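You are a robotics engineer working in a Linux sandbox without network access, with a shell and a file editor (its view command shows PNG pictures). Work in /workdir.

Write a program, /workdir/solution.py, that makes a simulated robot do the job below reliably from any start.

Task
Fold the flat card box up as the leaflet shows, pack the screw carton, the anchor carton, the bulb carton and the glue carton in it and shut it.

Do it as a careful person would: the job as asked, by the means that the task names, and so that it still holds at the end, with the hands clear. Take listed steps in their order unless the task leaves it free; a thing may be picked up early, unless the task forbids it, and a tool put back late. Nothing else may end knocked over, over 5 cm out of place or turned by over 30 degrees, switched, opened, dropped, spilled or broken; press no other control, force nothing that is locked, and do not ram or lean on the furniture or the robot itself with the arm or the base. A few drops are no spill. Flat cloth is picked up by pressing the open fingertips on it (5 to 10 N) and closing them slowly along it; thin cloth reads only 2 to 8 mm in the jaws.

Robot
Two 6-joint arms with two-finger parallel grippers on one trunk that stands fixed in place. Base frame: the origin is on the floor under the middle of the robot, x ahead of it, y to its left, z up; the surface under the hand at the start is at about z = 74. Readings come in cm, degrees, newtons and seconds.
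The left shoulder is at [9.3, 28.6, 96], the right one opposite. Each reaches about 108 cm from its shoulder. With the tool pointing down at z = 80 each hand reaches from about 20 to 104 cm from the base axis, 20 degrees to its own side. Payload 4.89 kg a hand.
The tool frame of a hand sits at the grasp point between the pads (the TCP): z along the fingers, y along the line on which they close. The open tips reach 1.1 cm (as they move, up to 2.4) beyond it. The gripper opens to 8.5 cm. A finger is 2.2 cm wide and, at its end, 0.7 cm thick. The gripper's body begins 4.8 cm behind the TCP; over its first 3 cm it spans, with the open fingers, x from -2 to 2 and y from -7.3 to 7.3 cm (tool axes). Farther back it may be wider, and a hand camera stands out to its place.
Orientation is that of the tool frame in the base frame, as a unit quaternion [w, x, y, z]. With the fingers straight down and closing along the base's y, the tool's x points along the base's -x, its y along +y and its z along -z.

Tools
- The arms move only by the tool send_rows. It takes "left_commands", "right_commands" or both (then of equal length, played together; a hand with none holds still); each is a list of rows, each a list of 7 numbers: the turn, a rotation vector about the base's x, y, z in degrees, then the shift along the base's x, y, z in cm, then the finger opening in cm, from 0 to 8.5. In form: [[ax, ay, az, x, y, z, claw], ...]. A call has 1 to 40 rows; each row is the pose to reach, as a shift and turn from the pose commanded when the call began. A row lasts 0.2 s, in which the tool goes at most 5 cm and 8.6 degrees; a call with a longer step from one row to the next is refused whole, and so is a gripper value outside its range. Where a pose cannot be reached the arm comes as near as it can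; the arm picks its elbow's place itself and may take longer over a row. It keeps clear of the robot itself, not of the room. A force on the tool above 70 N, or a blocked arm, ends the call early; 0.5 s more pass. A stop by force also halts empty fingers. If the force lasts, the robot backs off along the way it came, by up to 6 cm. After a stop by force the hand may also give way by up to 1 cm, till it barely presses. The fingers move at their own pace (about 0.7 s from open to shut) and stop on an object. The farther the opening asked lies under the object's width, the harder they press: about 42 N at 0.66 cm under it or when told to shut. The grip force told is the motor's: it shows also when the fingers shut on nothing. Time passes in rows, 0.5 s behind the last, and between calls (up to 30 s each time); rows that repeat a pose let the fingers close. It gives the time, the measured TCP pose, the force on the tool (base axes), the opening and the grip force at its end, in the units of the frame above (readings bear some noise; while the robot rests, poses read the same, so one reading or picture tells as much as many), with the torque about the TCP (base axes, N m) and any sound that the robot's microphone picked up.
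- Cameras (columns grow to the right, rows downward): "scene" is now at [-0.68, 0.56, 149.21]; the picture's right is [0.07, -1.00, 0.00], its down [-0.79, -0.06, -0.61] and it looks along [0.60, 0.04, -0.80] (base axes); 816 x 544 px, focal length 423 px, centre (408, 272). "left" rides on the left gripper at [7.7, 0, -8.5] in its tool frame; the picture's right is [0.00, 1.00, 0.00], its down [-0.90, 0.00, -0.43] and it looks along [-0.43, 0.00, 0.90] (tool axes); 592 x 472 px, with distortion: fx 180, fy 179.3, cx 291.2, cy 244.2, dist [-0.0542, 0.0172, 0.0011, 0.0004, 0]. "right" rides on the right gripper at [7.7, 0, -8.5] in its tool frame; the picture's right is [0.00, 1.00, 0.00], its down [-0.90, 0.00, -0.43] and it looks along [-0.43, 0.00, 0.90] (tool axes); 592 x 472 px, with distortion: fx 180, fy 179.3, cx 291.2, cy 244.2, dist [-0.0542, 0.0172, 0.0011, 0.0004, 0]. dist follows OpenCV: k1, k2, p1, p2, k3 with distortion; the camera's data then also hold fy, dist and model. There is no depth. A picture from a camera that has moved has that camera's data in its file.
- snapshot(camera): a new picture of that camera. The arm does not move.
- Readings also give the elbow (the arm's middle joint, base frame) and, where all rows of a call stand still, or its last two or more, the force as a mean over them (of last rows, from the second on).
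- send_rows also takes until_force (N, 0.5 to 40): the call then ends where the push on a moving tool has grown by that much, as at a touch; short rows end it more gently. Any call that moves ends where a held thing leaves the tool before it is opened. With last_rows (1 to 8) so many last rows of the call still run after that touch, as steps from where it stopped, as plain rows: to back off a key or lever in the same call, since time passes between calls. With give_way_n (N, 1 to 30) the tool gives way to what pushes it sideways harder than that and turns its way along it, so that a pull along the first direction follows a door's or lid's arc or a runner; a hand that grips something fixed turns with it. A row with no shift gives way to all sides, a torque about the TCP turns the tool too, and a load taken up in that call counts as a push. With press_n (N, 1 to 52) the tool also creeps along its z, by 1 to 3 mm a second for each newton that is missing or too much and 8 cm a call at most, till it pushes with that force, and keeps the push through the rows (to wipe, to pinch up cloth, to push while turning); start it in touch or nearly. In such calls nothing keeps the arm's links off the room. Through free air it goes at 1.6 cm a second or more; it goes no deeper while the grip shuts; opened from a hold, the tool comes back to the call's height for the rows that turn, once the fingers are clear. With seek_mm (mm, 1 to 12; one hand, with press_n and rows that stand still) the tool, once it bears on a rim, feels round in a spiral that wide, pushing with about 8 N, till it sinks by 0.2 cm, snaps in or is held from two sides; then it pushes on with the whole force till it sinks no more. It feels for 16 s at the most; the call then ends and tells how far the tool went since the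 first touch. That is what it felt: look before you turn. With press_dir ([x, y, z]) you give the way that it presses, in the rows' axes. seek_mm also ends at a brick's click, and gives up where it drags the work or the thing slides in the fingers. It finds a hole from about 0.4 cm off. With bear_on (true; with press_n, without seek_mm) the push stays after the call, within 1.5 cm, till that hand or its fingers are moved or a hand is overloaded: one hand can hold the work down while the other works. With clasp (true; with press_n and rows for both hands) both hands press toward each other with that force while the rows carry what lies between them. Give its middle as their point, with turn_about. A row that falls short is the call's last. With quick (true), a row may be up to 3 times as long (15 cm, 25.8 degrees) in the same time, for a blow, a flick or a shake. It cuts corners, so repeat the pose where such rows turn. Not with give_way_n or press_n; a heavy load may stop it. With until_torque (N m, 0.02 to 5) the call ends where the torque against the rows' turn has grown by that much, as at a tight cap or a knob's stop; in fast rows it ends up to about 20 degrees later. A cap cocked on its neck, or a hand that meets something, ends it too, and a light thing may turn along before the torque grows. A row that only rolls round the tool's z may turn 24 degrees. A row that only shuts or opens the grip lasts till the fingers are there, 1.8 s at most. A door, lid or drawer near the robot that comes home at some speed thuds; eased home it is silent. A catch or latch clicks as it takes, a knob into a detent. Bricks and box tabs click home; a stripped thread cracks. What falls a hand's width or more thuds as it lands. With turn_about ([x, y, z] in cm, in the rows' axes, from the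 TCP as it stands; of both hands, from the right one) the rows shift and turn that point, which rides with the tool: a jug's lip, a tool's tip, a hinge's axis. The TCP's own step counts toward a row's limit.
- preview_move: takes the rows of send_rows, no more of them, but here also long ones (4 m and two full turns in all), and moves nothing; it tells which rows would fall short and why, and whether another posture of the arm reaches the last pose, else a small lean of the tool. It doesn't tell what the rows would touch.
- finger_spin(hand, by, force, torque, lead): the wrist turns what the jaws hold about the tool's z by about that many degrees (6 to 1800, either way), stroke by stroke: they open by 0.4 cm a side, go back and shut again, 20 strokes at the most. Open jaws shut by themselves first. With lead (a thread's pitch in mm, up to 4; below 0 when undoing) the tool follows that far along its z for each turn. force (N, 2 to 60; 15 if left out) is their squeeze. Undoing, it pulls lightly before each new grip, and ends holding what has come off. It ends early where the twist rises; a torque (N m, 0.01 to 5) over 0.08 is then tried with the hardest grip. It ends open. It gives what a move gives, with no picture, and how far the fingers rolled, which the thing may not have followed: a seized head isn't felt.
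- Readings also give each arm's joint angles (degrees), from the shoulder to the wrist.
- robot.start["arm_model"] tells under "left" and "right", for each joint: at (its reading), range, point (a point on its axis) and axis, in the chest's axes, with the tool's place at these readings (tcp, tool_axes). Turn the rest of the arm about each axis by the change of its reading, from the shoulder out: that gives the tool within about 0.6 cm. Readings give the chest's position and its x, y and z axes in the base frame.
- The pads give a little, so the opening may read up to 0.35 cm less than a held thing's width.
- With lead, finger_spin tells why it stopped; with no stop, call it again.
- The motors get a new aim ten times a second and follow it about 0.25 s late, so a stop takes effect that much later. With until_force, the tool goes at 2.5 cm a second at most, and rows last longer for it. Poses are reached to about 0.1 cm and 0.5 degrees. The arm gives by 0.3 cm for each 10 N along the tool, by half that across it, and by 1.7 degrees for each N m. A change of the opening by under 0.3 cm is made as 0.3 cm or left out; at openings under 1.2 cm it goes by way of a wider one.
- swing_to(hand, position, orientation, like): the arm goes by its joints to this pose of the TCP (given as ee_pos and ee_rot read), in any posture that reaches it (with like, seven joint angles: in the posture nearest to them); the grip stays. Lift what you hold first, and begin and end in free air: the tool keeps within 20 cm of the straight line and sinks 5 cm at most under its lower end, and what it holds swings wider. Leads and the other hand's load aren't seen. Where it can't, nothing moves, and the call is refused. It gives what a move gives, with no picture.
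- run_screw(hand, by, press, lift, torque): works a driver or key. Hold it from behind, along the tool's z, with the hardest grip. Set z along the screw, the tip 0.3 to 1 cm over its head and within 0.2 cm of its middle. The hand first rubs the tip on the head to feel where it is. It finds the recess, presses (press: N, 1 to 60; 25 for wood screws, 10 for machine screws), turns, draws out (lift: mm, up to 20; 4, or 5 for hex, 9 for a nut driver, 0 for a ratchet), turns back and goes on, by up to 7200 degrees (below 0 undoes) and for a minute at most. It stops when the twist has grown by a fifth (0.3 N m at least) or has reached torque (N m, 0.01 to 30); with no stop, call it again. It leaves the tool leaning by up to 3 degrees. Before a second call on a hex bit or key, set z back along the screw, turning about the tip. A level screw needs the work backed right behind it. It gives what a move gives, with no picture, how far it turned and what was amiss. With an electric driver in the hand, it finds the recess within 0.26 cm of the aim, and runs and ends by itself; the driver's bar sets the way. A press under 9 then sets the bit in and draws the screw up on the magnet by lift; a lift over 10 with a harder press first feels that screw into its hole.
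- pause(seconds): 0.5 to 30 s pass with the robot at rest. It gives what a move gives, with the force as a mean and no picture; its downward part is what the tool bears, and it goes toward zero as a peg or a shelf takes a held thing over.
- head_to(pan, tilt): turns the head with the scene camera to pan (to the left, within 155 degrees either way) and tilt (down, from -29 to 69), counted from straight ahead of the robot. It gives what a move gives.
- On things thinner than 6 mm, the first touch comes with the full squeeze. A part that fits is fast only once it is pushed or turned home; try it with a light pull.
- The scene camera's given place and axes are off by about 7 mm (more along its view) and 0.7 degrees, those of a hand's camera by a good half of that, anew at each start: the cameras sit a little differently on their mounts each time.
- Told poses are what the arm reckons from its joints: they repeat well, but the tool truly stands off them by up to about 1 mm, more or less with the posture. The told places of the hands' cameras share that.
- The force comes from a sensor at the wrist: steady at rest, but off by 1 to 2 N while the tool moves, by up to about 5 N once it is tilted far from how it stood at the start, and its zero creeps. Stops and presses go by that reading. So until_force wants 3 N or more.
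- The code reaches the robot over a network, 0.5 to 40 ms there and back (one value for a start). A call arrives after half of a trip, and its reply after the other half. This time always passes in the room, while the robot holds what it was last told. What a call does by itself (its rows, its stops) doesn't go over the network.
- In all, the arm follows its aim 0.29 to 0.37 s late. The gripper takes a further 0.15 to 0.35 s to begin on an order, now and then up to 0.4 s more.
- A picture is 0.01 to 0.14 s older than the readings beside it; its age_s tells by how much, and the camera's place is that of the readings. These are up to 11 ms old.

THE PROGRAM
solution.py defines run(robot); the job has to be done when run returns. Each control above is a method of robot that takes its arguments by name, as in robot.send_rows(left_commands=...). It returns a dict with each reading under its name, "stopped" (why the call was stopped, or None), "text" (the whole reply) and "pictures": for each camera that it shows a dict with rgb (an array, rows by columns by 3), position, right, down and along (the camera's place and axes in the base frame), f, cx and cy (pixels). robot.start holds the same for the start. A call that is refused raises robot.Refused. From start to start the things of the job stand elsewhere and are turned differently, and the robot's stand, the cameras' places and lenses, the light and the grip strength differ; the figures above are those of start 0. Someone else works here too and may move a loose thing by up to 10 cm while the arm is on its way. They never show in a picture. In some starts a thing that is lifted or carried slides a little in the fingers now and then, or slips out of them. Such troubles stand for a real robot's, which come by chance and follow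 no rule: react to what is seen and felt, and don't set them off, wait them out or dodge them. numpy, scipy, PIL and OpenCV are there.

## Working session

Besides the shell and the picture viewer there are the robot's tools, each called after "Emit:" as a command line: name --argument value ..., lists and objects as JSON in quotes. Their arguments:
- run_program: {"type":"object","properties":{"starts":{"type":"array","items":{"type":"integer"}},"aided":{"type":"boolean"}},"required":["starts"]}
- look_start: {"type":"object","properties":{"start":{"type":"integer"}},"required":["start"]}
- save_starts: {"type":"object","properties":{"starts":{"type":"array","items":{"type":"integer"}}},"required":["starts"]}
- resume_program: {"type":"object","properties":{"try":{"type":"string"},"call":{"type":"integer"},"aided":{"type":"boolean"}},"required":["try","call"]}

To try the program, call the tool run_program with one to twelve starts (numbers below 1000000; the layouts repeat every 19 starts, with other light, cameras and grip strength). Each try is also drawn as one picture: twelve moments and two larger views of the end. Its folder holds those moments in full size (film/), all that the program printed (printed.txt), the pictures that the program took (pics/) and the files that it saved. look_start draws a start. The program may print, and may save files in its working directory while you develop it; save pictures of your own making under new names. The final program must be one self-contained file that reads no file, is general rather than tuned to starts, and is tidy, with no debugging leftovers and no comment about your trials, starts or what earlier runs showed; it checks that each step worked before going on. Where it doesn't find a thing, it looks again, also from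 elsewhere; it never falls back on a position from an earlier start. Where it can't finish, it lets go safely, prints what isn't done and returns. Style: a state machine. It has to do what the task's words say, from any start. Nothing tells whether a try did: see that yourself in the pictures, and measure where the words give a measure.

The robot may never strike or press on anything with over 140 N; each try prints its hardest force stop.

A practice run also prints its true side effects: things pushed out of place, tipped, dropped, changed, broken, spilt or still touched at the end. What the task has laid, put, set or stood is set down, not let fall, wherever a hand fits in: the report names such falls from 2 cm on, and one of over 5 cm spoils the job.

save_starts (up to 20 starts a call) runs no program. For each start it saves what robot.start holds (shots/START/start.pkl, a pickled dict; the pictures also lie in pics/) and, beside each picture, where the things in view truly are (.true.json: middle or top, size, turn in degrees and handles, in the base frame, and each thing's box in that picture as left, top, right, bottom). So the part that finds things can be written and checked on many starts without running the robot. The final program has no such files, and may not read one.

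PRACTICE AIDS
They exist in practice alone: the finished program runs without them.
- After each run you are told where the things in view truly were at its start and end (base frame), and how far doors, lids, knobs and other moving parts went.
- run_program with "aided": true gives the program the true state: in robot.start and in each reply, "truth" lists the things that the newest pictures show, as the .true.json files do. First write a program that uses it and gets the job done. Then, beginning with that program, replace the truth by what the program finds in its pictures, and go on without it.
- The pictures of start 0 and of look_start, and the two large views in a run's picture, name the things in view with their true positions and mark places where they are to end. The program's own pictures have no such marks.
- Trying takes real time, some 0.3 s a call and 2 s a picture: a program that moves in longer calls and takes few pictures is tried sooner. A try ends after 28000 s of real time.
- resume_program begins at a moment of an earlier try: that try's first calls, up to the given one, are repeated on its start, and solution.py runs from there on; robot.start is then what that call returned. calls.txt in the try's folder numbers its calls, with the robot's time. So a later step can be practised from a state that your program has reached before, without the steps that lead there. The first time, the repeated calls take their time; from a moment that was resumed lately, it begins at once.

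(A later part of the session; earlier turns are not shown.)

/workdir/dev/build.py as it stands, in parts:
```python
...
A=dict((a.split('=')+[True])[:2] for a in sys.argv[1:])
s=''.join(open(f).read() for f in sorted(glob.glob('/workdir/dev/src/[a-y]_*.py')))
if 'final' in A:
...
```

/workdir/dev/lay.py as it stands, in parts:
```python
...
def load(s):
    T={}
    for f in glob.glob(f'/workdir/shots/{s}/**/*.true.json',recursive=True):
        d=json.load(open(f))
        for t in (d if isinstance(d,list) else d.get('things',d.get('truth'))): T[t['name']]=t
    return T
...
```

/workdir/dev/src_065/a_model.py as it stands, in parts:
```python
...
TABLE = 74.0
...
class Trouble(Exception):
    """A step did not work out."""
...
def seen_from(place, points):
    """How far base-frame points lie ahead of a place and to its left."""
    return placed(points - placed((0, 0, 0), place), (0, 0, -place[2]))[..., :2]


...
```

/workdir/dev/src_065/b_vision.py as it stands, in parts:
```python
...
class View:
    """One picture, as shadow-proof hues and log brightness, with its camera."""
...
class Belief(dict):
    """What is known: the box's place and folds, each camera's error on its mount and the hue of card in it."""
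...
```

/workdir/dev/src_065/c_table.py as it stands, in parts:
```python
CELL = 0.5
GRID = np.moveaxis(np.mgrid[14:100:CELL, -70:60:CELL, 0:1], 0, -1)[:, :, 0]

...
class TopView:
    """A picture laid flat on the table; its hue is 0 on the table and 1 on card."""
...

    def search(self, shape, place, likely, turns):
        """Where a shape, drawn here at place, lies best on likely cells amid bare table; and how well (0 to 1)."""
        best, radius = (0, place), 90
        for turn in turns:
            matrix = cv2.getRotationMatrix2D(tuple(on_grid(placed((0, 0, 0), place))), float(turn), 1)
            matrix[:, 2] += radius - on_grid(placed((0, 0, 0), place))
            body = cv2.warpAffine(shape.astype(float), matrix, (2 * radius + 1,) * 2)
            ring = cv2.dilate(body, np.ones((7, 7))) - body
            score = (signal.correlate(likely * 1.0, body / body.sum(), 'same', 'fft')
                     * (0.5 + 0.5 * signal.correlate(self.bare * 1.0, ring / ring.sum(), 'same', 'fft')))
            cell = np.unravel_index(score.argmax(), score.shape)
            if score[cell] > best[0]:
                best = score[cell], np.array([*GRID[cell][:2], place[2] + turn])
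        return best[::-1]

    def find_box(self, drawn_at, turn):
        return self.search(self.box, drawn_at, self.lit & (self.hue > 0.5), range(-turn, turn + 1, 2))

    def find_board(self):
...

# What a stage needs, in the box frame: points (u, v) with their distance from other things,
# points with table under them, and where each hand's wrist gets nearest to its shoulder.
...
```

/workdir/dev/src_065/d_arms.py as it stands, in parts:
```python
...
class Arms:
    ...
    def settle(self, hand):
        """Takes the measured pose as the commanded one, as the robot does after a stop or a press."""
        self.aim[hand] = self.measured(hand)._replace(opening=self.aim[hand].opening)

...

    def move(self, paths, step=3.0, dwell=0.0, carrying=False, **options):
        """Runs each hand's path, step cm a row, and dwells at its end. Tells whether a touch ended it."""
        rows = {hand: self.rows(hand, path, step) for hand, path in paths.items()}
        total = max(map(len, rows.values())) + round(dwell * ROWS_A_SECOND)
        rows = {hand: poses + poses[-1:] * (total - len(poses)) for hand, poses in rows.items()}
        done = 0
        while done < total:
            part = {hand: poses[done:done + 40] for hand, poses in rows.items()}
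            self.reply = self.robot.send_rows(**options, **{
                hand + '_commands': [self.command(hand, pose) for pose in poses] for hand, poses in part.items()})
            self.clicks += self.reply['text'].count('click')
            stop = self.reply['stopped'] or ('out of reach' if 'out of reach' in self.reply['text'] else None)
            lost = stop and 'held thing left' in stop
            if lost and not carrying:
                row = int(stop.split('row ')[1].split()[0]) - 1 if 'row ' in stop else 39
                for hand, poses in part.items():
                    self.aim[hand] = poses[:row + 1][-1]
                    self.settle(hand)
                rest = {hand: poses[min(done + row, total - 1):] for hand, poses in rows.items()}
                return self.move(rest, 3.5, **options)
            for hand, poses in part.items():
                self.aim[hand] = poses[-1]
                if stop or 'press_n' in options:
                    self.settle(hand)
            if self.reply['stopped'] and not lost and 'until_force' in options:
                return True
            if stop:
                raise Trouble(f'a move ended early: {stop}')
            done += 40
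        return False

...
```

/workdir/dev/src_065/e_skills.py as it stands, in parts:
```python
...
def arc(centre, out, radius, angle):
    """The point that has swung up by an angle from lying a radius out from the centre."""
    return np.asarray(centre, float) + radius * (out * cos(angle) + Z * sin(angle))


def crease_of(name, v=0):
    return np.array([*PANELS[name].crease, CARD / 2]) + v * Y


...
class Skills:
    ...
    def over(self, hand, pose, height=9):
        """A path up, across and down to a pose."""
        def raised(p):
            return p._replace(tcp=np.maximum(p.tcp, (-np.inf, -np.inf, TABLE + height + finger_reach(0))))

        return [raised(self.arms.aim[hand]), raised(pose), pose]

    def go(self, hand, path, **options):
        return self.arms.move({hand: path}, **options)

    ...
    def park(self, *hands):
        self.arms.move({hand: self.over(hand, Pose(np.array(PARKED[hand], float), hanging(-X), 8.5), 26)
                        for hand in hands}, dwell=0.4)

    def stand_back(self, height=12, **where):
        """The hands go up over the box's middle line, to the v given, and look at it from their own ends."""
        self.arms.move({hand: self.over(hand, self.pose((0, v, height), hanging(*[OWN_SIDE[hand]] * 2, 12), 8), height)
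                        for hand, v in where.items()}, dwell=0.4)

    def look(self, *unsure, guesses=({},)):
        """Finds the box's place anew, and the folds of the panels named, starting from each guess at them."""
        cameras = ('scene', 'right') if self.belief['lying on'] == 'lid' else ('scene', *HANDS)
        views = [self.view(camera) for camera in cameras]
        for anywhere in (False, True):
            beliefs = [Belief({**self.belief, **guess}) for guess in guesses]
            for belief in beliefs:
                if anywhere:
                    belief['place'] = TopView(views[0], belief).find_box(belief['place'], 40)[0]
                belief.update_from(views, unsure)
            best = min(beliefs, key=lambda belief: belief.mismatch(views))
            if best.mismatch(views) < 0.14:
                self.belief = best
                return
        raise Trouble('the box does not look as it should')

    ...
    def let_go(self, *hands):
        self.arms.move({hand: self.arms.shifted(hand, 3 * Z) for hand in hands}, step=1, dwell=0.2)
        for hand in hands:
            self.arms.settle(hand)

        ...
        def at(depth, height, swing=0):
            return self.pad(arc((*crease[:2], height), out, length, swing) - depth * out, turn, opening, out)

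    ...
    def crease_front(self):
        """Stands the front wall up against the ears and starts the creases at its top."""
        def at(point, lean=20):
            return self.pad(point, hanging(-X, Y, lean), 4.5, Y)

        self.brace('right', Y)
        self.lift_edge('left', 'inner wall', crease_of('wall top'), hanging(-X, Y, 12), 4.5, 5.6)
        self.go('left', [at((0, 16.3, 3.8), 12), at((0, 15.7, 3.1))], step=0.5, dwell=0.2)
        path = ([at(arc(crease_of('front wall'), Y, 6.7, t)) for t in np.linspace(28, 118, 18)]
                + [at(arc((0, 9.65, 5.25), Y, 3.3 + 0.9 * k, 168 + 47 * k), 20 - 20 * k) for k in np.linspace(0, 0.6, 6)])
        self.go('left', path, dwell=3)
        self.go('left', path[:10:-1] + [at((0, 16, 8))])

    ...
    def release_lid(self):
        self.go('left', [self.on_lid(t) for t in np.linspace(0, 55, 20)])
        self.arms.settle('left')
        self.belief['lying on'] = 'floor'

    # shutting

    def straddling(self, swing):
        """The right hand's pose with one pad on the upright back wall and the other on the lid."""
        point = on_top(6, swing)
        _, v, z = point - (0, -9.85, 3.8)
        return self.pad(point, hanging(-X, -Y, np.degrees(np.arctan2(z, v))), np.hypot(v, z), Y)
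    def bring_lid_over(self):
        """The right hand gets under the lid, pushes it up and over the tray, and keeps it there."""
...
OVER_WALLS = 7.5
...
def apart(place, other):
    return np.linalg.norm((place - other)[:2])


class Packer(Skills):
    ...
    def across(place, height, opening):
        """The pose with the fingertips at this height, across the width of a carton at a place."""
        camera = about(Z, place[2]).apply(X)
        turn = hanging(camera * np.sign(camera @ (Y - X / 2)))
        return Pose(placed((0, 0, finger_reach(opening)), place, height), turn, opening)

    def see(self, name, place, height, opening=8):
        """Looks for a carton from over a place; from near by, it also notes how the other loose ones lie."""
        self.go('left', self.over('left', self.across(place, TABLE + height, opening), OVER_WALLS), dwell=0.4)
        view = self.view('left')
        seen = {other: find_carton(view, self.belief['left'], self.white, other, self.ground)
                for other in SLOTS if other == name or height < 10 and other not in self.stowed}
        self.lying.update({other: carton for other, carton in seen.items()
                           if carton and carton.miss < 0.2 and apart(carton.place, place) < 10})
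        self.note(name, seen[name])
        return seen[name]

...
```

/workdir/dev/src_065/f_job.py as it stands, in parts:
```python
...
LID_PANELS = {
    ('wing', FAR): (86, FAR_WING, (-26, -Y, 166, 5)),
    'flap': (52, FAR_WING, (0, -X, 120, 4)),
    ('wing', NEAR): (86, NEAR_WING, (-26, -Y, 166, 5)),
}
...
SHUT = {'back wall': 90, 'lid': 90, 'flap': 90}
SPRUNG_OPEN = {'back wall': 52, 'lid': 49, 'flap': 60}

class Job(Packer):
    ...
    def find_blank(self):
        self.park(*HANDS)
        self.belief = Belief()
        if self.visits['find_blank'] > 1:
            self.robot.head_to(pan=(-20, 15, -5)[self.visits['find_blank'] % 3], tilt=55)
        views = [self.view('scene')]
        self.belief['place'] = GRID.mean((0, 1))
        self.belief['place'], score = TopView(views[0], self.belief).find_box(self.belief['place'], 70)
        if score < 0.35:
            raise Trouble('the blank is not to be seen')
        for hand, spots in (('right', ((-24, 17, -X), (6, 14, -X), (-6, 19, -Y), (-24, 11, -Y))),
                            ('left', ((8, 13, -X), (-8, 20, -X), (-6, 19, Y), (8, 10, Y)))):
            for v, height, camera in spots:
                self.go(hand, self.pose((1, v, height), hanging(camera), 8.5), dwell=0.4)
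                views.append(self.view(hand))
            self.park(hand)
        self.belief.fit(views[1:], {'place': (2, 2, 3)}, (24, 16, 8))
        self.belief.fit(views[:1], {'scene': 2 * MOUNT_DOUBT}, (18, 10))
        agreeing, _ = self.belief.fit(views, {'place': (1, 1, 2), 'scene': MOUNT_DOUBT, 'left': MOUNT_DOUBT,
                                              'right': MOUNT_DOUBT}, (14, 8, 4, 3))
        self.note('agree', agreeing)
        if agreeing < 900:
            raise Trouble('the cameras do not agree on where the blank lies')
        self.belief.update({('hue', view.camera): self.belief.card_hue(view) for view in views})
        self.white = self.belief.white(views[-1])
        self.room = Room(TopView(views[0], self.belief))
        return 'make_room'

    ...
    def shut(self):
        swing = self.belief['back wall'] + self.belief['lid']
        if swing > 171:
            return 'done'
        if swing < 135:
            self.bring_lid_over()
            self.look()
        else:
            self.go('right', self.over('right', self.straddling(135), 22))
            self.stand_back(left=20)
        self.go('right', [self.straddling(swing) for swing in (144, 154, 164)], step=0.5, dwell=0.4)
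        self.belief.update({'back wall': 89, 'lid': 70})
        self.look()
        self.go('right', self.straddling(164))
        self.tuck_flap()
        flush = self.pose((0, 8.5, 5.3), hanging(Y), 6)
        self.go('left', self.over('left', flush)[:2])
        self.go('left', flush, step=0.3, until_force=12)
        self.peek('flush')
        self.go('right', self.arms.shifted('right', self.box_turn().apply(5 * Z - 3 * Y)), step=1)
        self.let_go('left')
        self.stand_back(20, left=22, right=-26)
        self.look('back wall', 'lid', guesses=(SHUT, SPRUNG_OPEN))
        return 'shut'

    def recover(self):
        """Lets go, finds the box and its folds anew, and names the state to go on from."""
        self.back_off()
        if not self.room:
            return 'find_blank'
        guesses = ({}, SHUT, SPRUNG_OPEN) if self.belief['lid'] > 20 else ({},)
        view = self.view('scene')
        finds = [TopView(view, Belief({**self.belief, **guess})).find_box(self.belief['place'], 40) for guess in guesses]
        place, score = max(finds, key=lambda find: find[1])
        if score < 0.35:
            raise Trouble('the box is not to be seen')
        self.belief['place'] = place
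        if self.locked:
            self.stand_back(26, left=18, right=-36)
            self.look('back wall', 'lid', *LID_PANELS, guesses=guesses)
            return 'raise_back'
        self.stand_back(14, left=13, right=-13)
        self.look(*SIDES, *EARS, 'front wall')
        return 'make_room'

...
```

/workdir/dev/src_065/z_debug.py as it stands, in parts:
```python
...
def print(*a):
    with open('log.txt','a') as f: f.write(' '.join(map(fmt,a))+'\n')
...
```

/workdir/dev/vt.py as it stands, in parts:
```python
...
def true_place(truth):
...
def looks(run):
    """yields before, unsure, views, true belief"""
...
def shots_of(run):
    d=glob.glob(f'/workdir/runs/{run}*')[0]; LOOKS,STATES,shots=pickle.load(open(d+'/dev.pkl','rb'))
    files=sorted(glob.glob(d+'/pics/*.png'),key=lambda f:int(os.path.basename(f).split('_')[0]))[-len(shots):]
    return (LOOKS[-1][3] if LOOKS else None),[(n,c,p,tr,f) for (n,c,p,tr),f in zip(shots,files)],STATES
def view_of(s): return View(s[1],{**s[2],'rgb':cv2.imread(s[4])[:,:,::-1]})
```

View /workdir/dev/m.png

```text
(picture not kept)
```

```bash
cd /workdir/dev && cat > t10.py <<'E'
from vt import *
import sys
from multiprocessing import Pool
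def one(d):
    out=[]
    LOOKS,H,shots=pickle.load(open(d+'/dev.pkl','rb'))
    L=list(zip(looks(os.path.basename(d)),LOOKS))
    for (n,A,unsure,V,B),(before,_,ss,after) in L[4::3]+L[-4:]:
        C=Belief(after); t=TopView(V[0],C); card=t.lit&(t.hue>0.5); r=[]
        for likely in (card,ndimage.binary_fill_holes(card),ndimage.binary_fill_holes(card|~t.lit&ndimage.binary_closing(card,iterations=12))):
            p,s=t.search(t.box,C['place'],likely,range(-40,41,4)); r.append((apart(p,C['place'])+abs(p[2]-C['place'][2])/4,s))
        out.append((os.path.basename(d),n,[h[1] for h in H if h[0]<n][-1],r))
    return out
D=[d for r in sys.argv[1:] for d in sorted(glob.glob(f'/workdir/runs/{r}*'))]
with Pool(2) as p: R=sum(p.map(one,D),[])
for st in dict.fromkeys(r[2] for r in R):
    A=np.array([r[3] for r in R if r[2]==st]); print(st,len(A),'wrong',(A[...,0]>3.5).sum(0),'min score',A[...,1].min(0),'med',np.median(A[...,1],0))
E
time python t10.py 065
```

```text
fold_ears 9 wrong [0 1 1] min score [0.55 0.55 0.58] med [0.85 0.85 0.9 ]
roll_front 4 wrong [0 0 0] min score [0.83 0.85 0.89] med [0.86 0.87 0.9 ]
fold_lid_panels 28 wrong [18 18 18] min score [0.45 0.46 0.48] med [0.58 0.58 0.6 ]
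pack 31 wrong [8 8 8] min score [0.59 0.59 0.6 ] med [0.64 0.65 0.73]
shut 47 wrong [0 0 0] min score [0.64 0.75 0.79] med [0.81 0.86 0.87]
fold_sides 3 wrong [0 0 0] min score [0.81 0.81 0.85] med [0.86 0.86 0.9 ]
raise_front 3 wrong [0 0 0] min score [0.85 0.86 0.9 ] med [0.86 0.86 0.91]
raise_back 5 wrong [0 0 0] min score [0.73 0.73 0.74] med [0.88 0.89 0.91]
real	0m24.915s
user	0m46.544s
sys	0m1.442s
```

```bash
cd /workdir/dev && cat ed.py && cat > /tmp/e.py <<'E'
import sys; sys.path.insert(0,'/workdir/dev')
def sub(f,a,b,n=1):
    p='/workdir/dev/src/'+f; s=open(p).read(); assert s.count(a)==n,(f,a,s.count(a)); open(p,'w').write(s.replace(a,b))
sub('c_table.py','''    def search(self, shape, place, likely, turns):
        """Where a shape, drawn here at place, lies best on likely cells amid bare table; and how well (0 to 1)."""
        best, radius = (0, place), 90
''','''    def search(self, shape, place, likely, turns, within=np.inf):
        """Where a shape, drawn here at place, lies best on likely cells amid bare table; and how well (0 to 1)."""
        best, radius = (0, place), 90
        near = np.linalg.norm(seen_from(place, GRID), axis=-1) < within
''')
sub('c_table.py','''            score = (signal.correlate(likely * 1.0,''','''            score = (near * signal.correlate(likely * 1.0,''')
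sub('c_table.py','''    def find_box(self, drawn_at, turn):
        return self.search(self.box, drawn_at, self.lit & (self.hue > 0.5), range(-turn, turn + 1, 2))
''','''    def find_box(self, drawn_at, turn=40, within=16):
        """Looks for card, with the shade and the goods that it encloses, in the box's shape."""
        card = self.lit & (self.hue > 0.5)
        likely = ndimage.binary_fill_holes(card | ~self.lit & ndimage.binary_closing(card, iterations=12))
        return self.search(self.box, drawn_at, likely, range(-turn, turn + 1, 2), within)
''')
sub('e_skills.py','''.find_box(belief['place'], 40)[0]''','''.find_box(belief['place'])[0]''')
sub('f_job.py','''.find_box(self.belief['place'], 70)''','''.find_box(self.belief['place'], 70, np.inf)''')
sub('d_arms.py','''    def move(self, paths, step=3.0, dwell=0.0, carrying=False, **options):
        """Runs each hand's path, step cm a row, and dwells at its end. Tells whether a touch ended it."""
''','''    def move(self, paths, step=3.0, dwell=0.0, carrying=False, roughly=False, **options):
        """Runs each hand's path, step cm a row, and dwells at its end. Tells whether a touch ended it.

        Losing what the fingers hold is trouble only when carrying; falling short is none when going roughly."""
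''')
sub('d_arms.py','''            stop = self.reply['stopped'] or ('out of reach' if 'out of reach' in self.reply['text'] else None)
''','''            short = 'out of reach' in self.reply['text']
            stop = self.reply['stopped'] or ('out of reach' if short and not roughly else None)
''')
sub('d_arms.py','''return self.move(rest, 3.5, **options)''','''return self.move(rest, 3.5, roughly=roughly, **options)''')
sub('d_arms.py','''if stop or 'press_n' in options:''','''if stop or short or 'press_n' in options:''')
sub('e_skills.py','''                        for hand in hands}, dwell=0.4)

    def stand_back''','''                        for hand in hands}, dwell=0.4, roughly=True)

    def stand_back''')
sub('e_skills.py','''for hand, v in where.items()}, dwell=0.4)''','''for hand, v in where.items()}, dwell=0.4, roughly=True)''')
sub('e_skills.py','''for hand in hands}, step=1, dwell=0.2)''','''for hand in hands}, step=1, dwell=0.2, roughly=True)''')
sub('e_skills.py','''        self.go('left', self.over('left', self.across(place, TABLE + height, opening), OVER_WALLS), dwell=0.4)
''','''        path = self.over('left', self.across(place, TABLE + height, 8), OVER_WALLS)
        self.go('left', path, dwell=0.4, roughly=True)
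''')
sub('e_skills.py','''def see(self, name, place, height, opening=8):''','''def see(self, name, place, height):''')
sub('e_skills.py','''        self.arms.settle('left')
        self.belief.update({'back wall': 89, 'lid': 48})
''','''        self.arms.settle('left')

    def look_at_held_lid(self, fold):
        """Looks at the box while the right hand holds the back wall upright and the lid folded by so much."""
        self.belief.update({'back wall': 89, 'lid': fold})
        self.look('lid')
        if abs(self.belief['lid'] - fold) > 12:
            raise Trouble('the lid has not come along with the hand')
''')
sub('f_job.py','''            self.bring_lid_over()
            self.look()
''','''            self.bring_lid_over()
            self.look_at_held_lid(48)
''')
sub('f_job.py','''        self.belief.update({'back wall': 89, 'lid': 70})
        self.look()
''','''        self.look_at_held_lid(70)
''')
sub('f_job.py','''SPRUNG_OPEN = {'back wall': 52, 'lid': 49, 'flap': 60}''','''SPRUNG_OPEN = [{'back wall': wall, 'lid': lid, 'flap': 60} for wall, lid in ((38, 10), (46, 32), (52, 49))]''')
sub('f_job.py','''guesses=(SHUT, SPRUNG_OPEN))''','''guesses=(SHUT, *SPRUNG_OPEN))''')
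sub('f_job.py','''        guesses = ({}, SHUT, SPRUNG_OPEN) if self.belief['lid'] > 20 else ({},)
        view = self.view('scene')
        finds = [TopView(view, Belief({**self.belief, **guess})).find_box(self.belief['place'], 40) for guess in guesses]
''','''        guesses = ({}, SHUT, *SPRUNG_OPEN) if self.visits['shut'] else ({},)
        view = self.view('scene')
        finds = [TopView(view, Belief({**self.belief, **guess})).find_box(self.belief['place']) for guess in guesses]
''')
E
python /tmp/e.py && grep -n "self.see(" src/*.py | cut -c1-160 && cat t1.py | head -30; ls /workdir/shots | wc -l; python build.py resume=065_start380:recover
```

```text
def sub(f,a,b,cnt=1):
    f='/workdir/dev/src/'+f; s=open(f).read(); assert a in s,(f,a); open(f,'w').write(s.replace(a,b,cnt))
def span(f,a,b,new):
    """replace from a up to (not including) b"""
    f='/workdir/dev/src/'+f; s=open(f).read(); i=s.index(a); j=s.index(b,i+1) if b else len(s); open(f,'w').write(s[:i]+new+s[j:])
src/e_skills.py:479:            carton = self.see(name, (x, y, 0), 20)
src/e_skills.py:487:                carton = self.see(name, place + (x, y, 0), height)
src/e_skills.py:496:            aimed, seen = carton, self.see(name, carton.place, max(6.5, carton.size[2] + 2.5))
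from vt import *
from lay import load
for s in range(19):
    try: D=pickle.load(open(f'../runs/035_start{s}/views.pkl','rb')); p=D[0][2]
    except: p=pickle.load(open(f'../shots/{s}/start.pkl','rb'))['pictures']['scene']
    T=load(s); tp=true_place(T.values()); v=View('scene',p); B=Belief(); B['place']=tp; B.fit([v],{'scene':(.8,.8,.8,1,1,1)},(16,12,6,3))
    R=Room(TopView(v,B)); g=R.best_place(FLAT_BLANK,HANDY); g2=R.best_place(NEAR_WING,g)
    print(s,g,R.margins(FLAT_BLANK,g).min().round(1),R.margins(FLAT_BLANK,g)[5].round(1),g2,R.margins(NEAR_WING,g2).min().round(1),end='; ')
19
resume /workdir/runs/065_start380 call 374
```

```bash
cd /workdir/dev && cat > t11.py <<'E'
from vt import *
from lay import load
for s in range(19):
    p=pickle.load(open(f'../shots/{s}/start.pkl','rb'))['pictures']['scene']
    T=load(s); tp=true_place(T.values()); v=View('scene',p); B=Belief(); B['place']=GRID.mean((0,1))
    pl,sc=TopView(v,B).find_box(B['place'],70,np.inf); print(s,(pl-tp).round(0),round(sc,2),end='; ')
print()
for d in sorted(glob.glob('/workdir/runs/065*')+glob.glob('/workdir/runs/049*')):
    B0,S,H=shots_of(os.path.basename(d)); tp=pickle.loads(H[1][2])[1]['place']; B=Belief(); B['place']=GRID.mean((0,1))
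    pl,sc=TopView(view_of(S[0]),B).find_box(B['place'],70,np.inf); print(d[-3:],(pl-tp).round(0),round(sc,2),end='; ')
E
python t11.py
```

```text
0 [-0. -0.  1.] 0.9; 1 [-0. -1. -1.] 0.89; 2 [-0.  0. -1.] 0.94; 3 [-0.  0.  1.] 0.87; 4 [-0.  2.  1.] 0.91; 5 [-1.  1.  1.] 0.94; 6 [2. 1. 1.] 0.9; 7 [ 0. -1.  0.] 0.95; 8 [1. 1. 0.] 0.85; 9 [-0. -1.  0.] 0.94; 10 [-1.  1. -1.] 0.94; 11 [ 1. -0.  1.] 0.92; 12 [ 1. -1.  1.] 0.92; 13 [ 2. -2. -1.] 0.88; 14 [ 0. -1.  1.] 0.86; 15 [ 0. -1.  1.] 0.93; 16 [ 1.  1. -0.] 0.89; 17 [-0.  1. -1.] 0.94; 18 [ 1. -0. -0.] 0.88; 
191 [ 3. -0.  1.] 0.83; 192 [ 0. -0. -0.] 0.92; 194 [-1.  0.  1.] 0.94; 198 [ 0. -0.  2.] 0.79; 199 [-1. -0.  0.] 0.95; 200 [ 0. -0. -1.] 0.92; 201 [-1. -0.  1.] 0.94; 203 [-0.  0.  0.] 0.92; 204 [-0. -0. -1.] 0.93; 205 [0. 1. 1.] 0.95; 207 [-1.  1. -1.] 0.95; 208 [ 0.  1. -0.] 0.85; 380 [ 1. -1. -1.] 0.92; 381 [-0. -1.  1.] 0.86; 382 [ 0.  0. -0.] 0.91; 383 [-0. -1. -1.] 0.87; 385 [-1. -0.  1.] 0.94; 386 [0. 2. 1.] 0.8; 387 [1. 1. 0.] 0.9; 388 [-0. -0. -2.] 0.8; 392 [-0.  1.  1.] 0.94; 394 [ 1. -0. -1.] 0.94; 396 [-1.  1. -0.] 0.87; 398 [-1.  1. -0.] 0.83; 
```

Emit:
resume_program --try "065_start380" --call 374 --aided true

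```text
start 380: the program ran to its end; ended at 897 s after 43 calls; force stops 0; side effects: none; picture: runs/066_start380/film.png
truly, at the start (base frame, cm): flat card box middle [48.1, -4.9, 74.1], turned -175.0 degrees; screw carton middle [75.0, 27.9, 75.9], turned -90.0 degrees; flat card box inside top [48.2, -5.1, 74.3], turned -175.0 degrees; anchor carton middle [67.9, 27.5, 75.9], turned -87.0 degrees; bulb carton middle [60.7, 27.1, 76.2], turned -84.0 degrees; glue carton middle [53.5, 26.7, 75.8], turned -90.0 degrees; flat card box left side middle [59.8, -4.0, 74.1], turned to 0.0 degrees (shut 90.0, open 0.0); flat card box left back ear middle [60.8, -16.1, 74.1], turned to 0.0 degrees (shut 90.0, open 0.0); box leaflet middle [78.6, -17.1, 87.3], turned -96.0 degrees; flat card box back wall middle [49.2, -17.1, 74.1], turned to -0.0 degrees (shut 90.0, open 0.0); goods board middle [64.3, 27.3, 74.4], turned -87.0 degrees; flat card box left front ear middle [58.8, 8.2, 74.1], turned to -0.0 degrees (shut 90.0, open 0.0); flat card box front wall middle [47.1, 7.2, 74.1], turned to -0.0 degrees (shut 90.0, open 0.0); flat card box wall top middle [46.9, 10.1, 74.1], turned to -0.0 degrees (shut 90.0, open 0.0); flat card box right side middle [36.5, -5.9, 74.1], turned to 0.0 degrees (shut 90.0, open 0.0); flat card box inner wall middle [46.7, 13.0, 74.1], turned to 0.0 degrees (shut 90.0, open 0.0)
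truly, at the end (base frame, cm): goods board middle [64.3, 27.3, 74.4], turned -87.0 degrees; flat card box wall top middle [52.1, 8.9, 79.2], turned to 92.6 degrees (shut 90.0, open 0.0)
truly, parts that move: flat card box left side turns from 90 (shut) to 0 (open) degrees: 0 at the start, 0 to 157.9 on the way, 89.9 at the end; flat card box left back ear turns from 90 (shut) to 0 (open) degrees: 0 at the start, -68.6 to 153.6 on the way, 89.5 at the end; flat card box back wall turns from 90 (shut) to 0 (open) degrees: -0 at the start, -1 to 90.5 on the way, 87.5 at the end; flat card box left front ear turns from 90 (shut) to 0 (open) degrees: -0 at the start, -68.7 to 155.8 on the way, 89.6 at the end; flat card box front wall turns from 90 (shut) to 0 (open) degrees: -0 at the start, -0 to 90.6 on the way, 89.5 at the end; flat card box wall top turns from 90 (shut) to 0 (open) degrees: -0 at the start, -0 to 97.9 on the way, 92.6 at the end; flat card box right side turns from 90 (shut) to 0 (open) degrees: 0 at the start, 0 to 157.8 on the way, 89.9 at the end; flat card box inner wall turns from 90 (shut) to 0 (open) degrees: 0 at the start, 0 to 108.7 on the way, 86.6 at the end
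```

```bash
cd /workdir/dev && cut -c1-200 ../runs/066_start380/log.txt; cat t7.py
```

```text
== recover #374 t=0
  look #383 (51.7,-2.0,-1.6) off(0.11,0.12,-0.33) m0.05 BW=47 LID=29 W+=100/96 W-=97/94 LF=-3/64 
== raise_back #383 t=832
== fold_lid_panels #383 t=832
== pack #383 t=832
== shut #383 t=832
  look #394 (51.7,-1.3,-1.3) off(0.04,0.11,-0.21) m0.06 LID=50/54 LF=-3/64 
  look #398 (51.7,-0.75,-1.6) off(0.11,0.03,0.18) m0.07 LID=70 LF=-3/64 
  look #413 (51.7,-0.69,-1.5) off(0.1,0.23,-0.05) m0.04 BW=88 LID=89/92 
The box is folded, packed and shut.
END #417 t=897
"""carton fits in all pack views of runs, for the old and the new masks"""
from vt import *
import sys
from multiprocessing import Pool
old=carton_masks
def new(view, white, name):
    a,b=old(view,white,name)
    red, yellow = view.red - white[0], view.yellow - white[1]
    hue, spread, paleness = CARTON_COLOURS[name]
    strength = np.hypot(red, yellow)
    pale=(red * cos(hue) + yellow * sin(hue) > strength * cos(spread+10))&(view.light>np.median(view.light[view.light>4])+0.3)
    return a,b,b|ndimage.binary_opening(pale,np.ones((2,2)))
def job(run):
    global carton_masks
    L=pickle.load(open(f'/workdir/runs/{run}/dev.pkl','rb')); packs=[h for h in L[1] if h[1]=='pack']
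    if not packs: return run
    st=pickle.loads(packs[0][2]); W=st[0]['white']; board=st[2]['board']; B=Belief(st[1]); _,S,_=shots_of(run)
    g=lambda p: TABLE+CARD if covers((18.3,19.3),B['place'],placed((0,0,0),p)) else TABLE+0.9*covers(BOARD,board,placed((0,0,0),p))
    rec={}
    for s in S:
        if s[1]!='left' or not packs[0][0]<s[0]<=packs[-1][0] or s[2]['position'][2]>99 or any(t[0]==s[0]+1 for t in S): continue
        v=view_of(s)
        for name in CARTONS:
            r=[]
            for f in (old,new):
                find_carton.__globals__['carton_masks']=f; r.append(find_carton(v,B['left'],W,name,g))
            if r[1] and np.linalg.norm(r[1].place[:2]-np.array(s[2]['position'])[:2])<13: rec.setdefault(name,[]).append((s[0],*r))
    out=[]; n=0
    for name,rs in rec.items():
        for k,a,b in rs:
            n+=1
            near=[c.place for _,_,c in rs if c.miss<0.15 and np.linalg.norm((c.place-b.place)[:2])<2.5]
            e=np.linalg.norm((np.median(near,0)-b.place)[:2]) if near else 9
            if not a or a.miss>0.25 or b.miss>0.25 or e>0.35: out.append(f"{name[0]}{k}:{a.miss if a else 9:.2f}>{b.miss:.2f}/e{e:.1f}")
    return f'{run} n{n} '+' '.join(out)
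runs=[os.path.basename(d) for a in sys.argv[1:] for d in sorted(glob.glob(f'/workdir/runs/{a}*'))]
for l in Pool(4).map(job,runs): print(l[:330])
```

View /workdir/runs/066_start380/film.png

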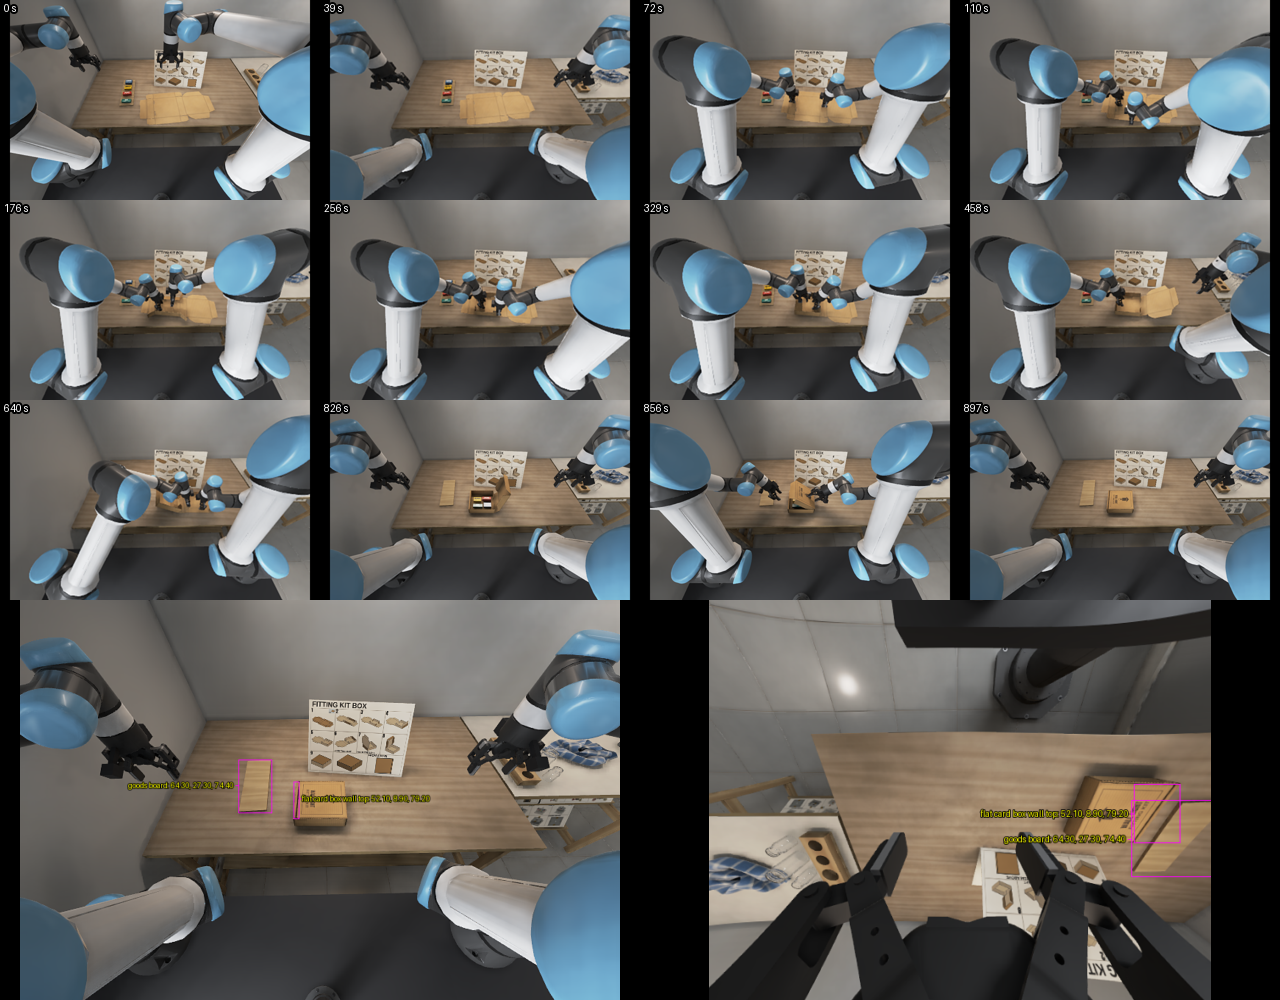

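```bash
cd /workdir/dev && python - <<'E'
from ed import *
sub('f_job.py',"""self.look('back wall', 'lid', *LID_PANELS, guesses=guesses)""","""self.look('back wall', 'lid', *(() if self.stowed else LID_PANELS), guesses=guesses)""")
sub('e_skills.py',"""        path = ([at(arc(crease_of('front wall'), Y, 6.7, t)) for t in np.linspace(28, 118, 18)]
                + [at(arc((0, 9.65, 5.25), Y, 3.3 + 0.9 * k, 168 + 47 * k), 20 - 20 * k) for k in np.linspace(0, 0.6, 6)])
""","""        path = [at(arc(crease_of('front wall'), Y, 6.7, t)) for t in np.linspace(28, 118, 18)]
        path += [at(arc((0, 9.65, 5.25), Y, 3.3 + 0.9 * k, 168 + 47 * k), 20 - 20 * k) for k in np.linspace(0, 0.6, 6)]
""")
sub('c_table.py',"CELL = 0.5\n","# ---------------------------------------------------------------- finding things on the table\n\nCELL = 0.5\n")
sub('c_table.py',"# What a stage needs,","# ---------------------------------------------------------------- room to work in\n\n# What a stage needs,")
E
python build.py final && python - <<'E'
import re,ast
s=open('/workdir/solution.py').read(); L=s.split('\n')
print(len(L),'lines; long:',[(i+1,len(l)) for i,l in enumerate(L) if len(l)>120])
t=ast.parse(s); names=set()
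for n in ast.walk(t):
    if isinstance(n,(ast.FunctionDef,ast.ClassDef)): names.add(n.name)
    if isinstance(n,ast.Name) and isinstance(n.ctx,ast.Store): names.add(n.id)
print('used once:',[n for n in names if len(re.findall(r'\b'+n+r'\b',s))<2])
for n in ast.walk(t):
    if isinstance(n,ast.FunctionDef):
        loads={m.id for m in ast.walk(n) if isinstance(m,ast.Name) and isinstance(m.ctx,ast.Load)}
        st={m.id for m in ast.walk(n) if isinstance(m,ast.Name) and isinstance(m.ctx,ast.Store)}|{a.arg for a in n.args.args}
        if st-loads-{'_','self'}: print(n.name,st-loads-{'_','self'})
print([l.strip() for l in L if re.search(r'open\(|pickle|truth|note\(|peek\(|print\(',l)])
print([i+1 for i in range(len(L)-3) if not any(L[i:i+3])])
E
cp -r src src_067; grep -n "^# ---" /workdir/solution.py
```

```text
1436 lines; long: []
used once: ['run']
["print('Not done:', ', '.join(STATES[name][0] for name in list(STATES)[list(STATES).index(step):]))", "print(f'Setback in {STATES[step][0]}: {trouble}')", "print('The box is folded, packed and shut.')", "print('The hands could not be taken clear:', trouble)"]
[]
62:# ---------------------------------------------------------------- the box and the goods
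123:# ---------------------------------------------------------------- seeing
307:# ---------------------------------------------------------------- finding things on the table
442:# ---------------------------------------------------------------- room to work in
513:# ---------------------------------------------------------------- moving
608:# ---------------------------------------------------------------- working on the box
998:# ---------------------------------------------------------------- packing
1169:# ---------------------------------------------------------------- the job
```

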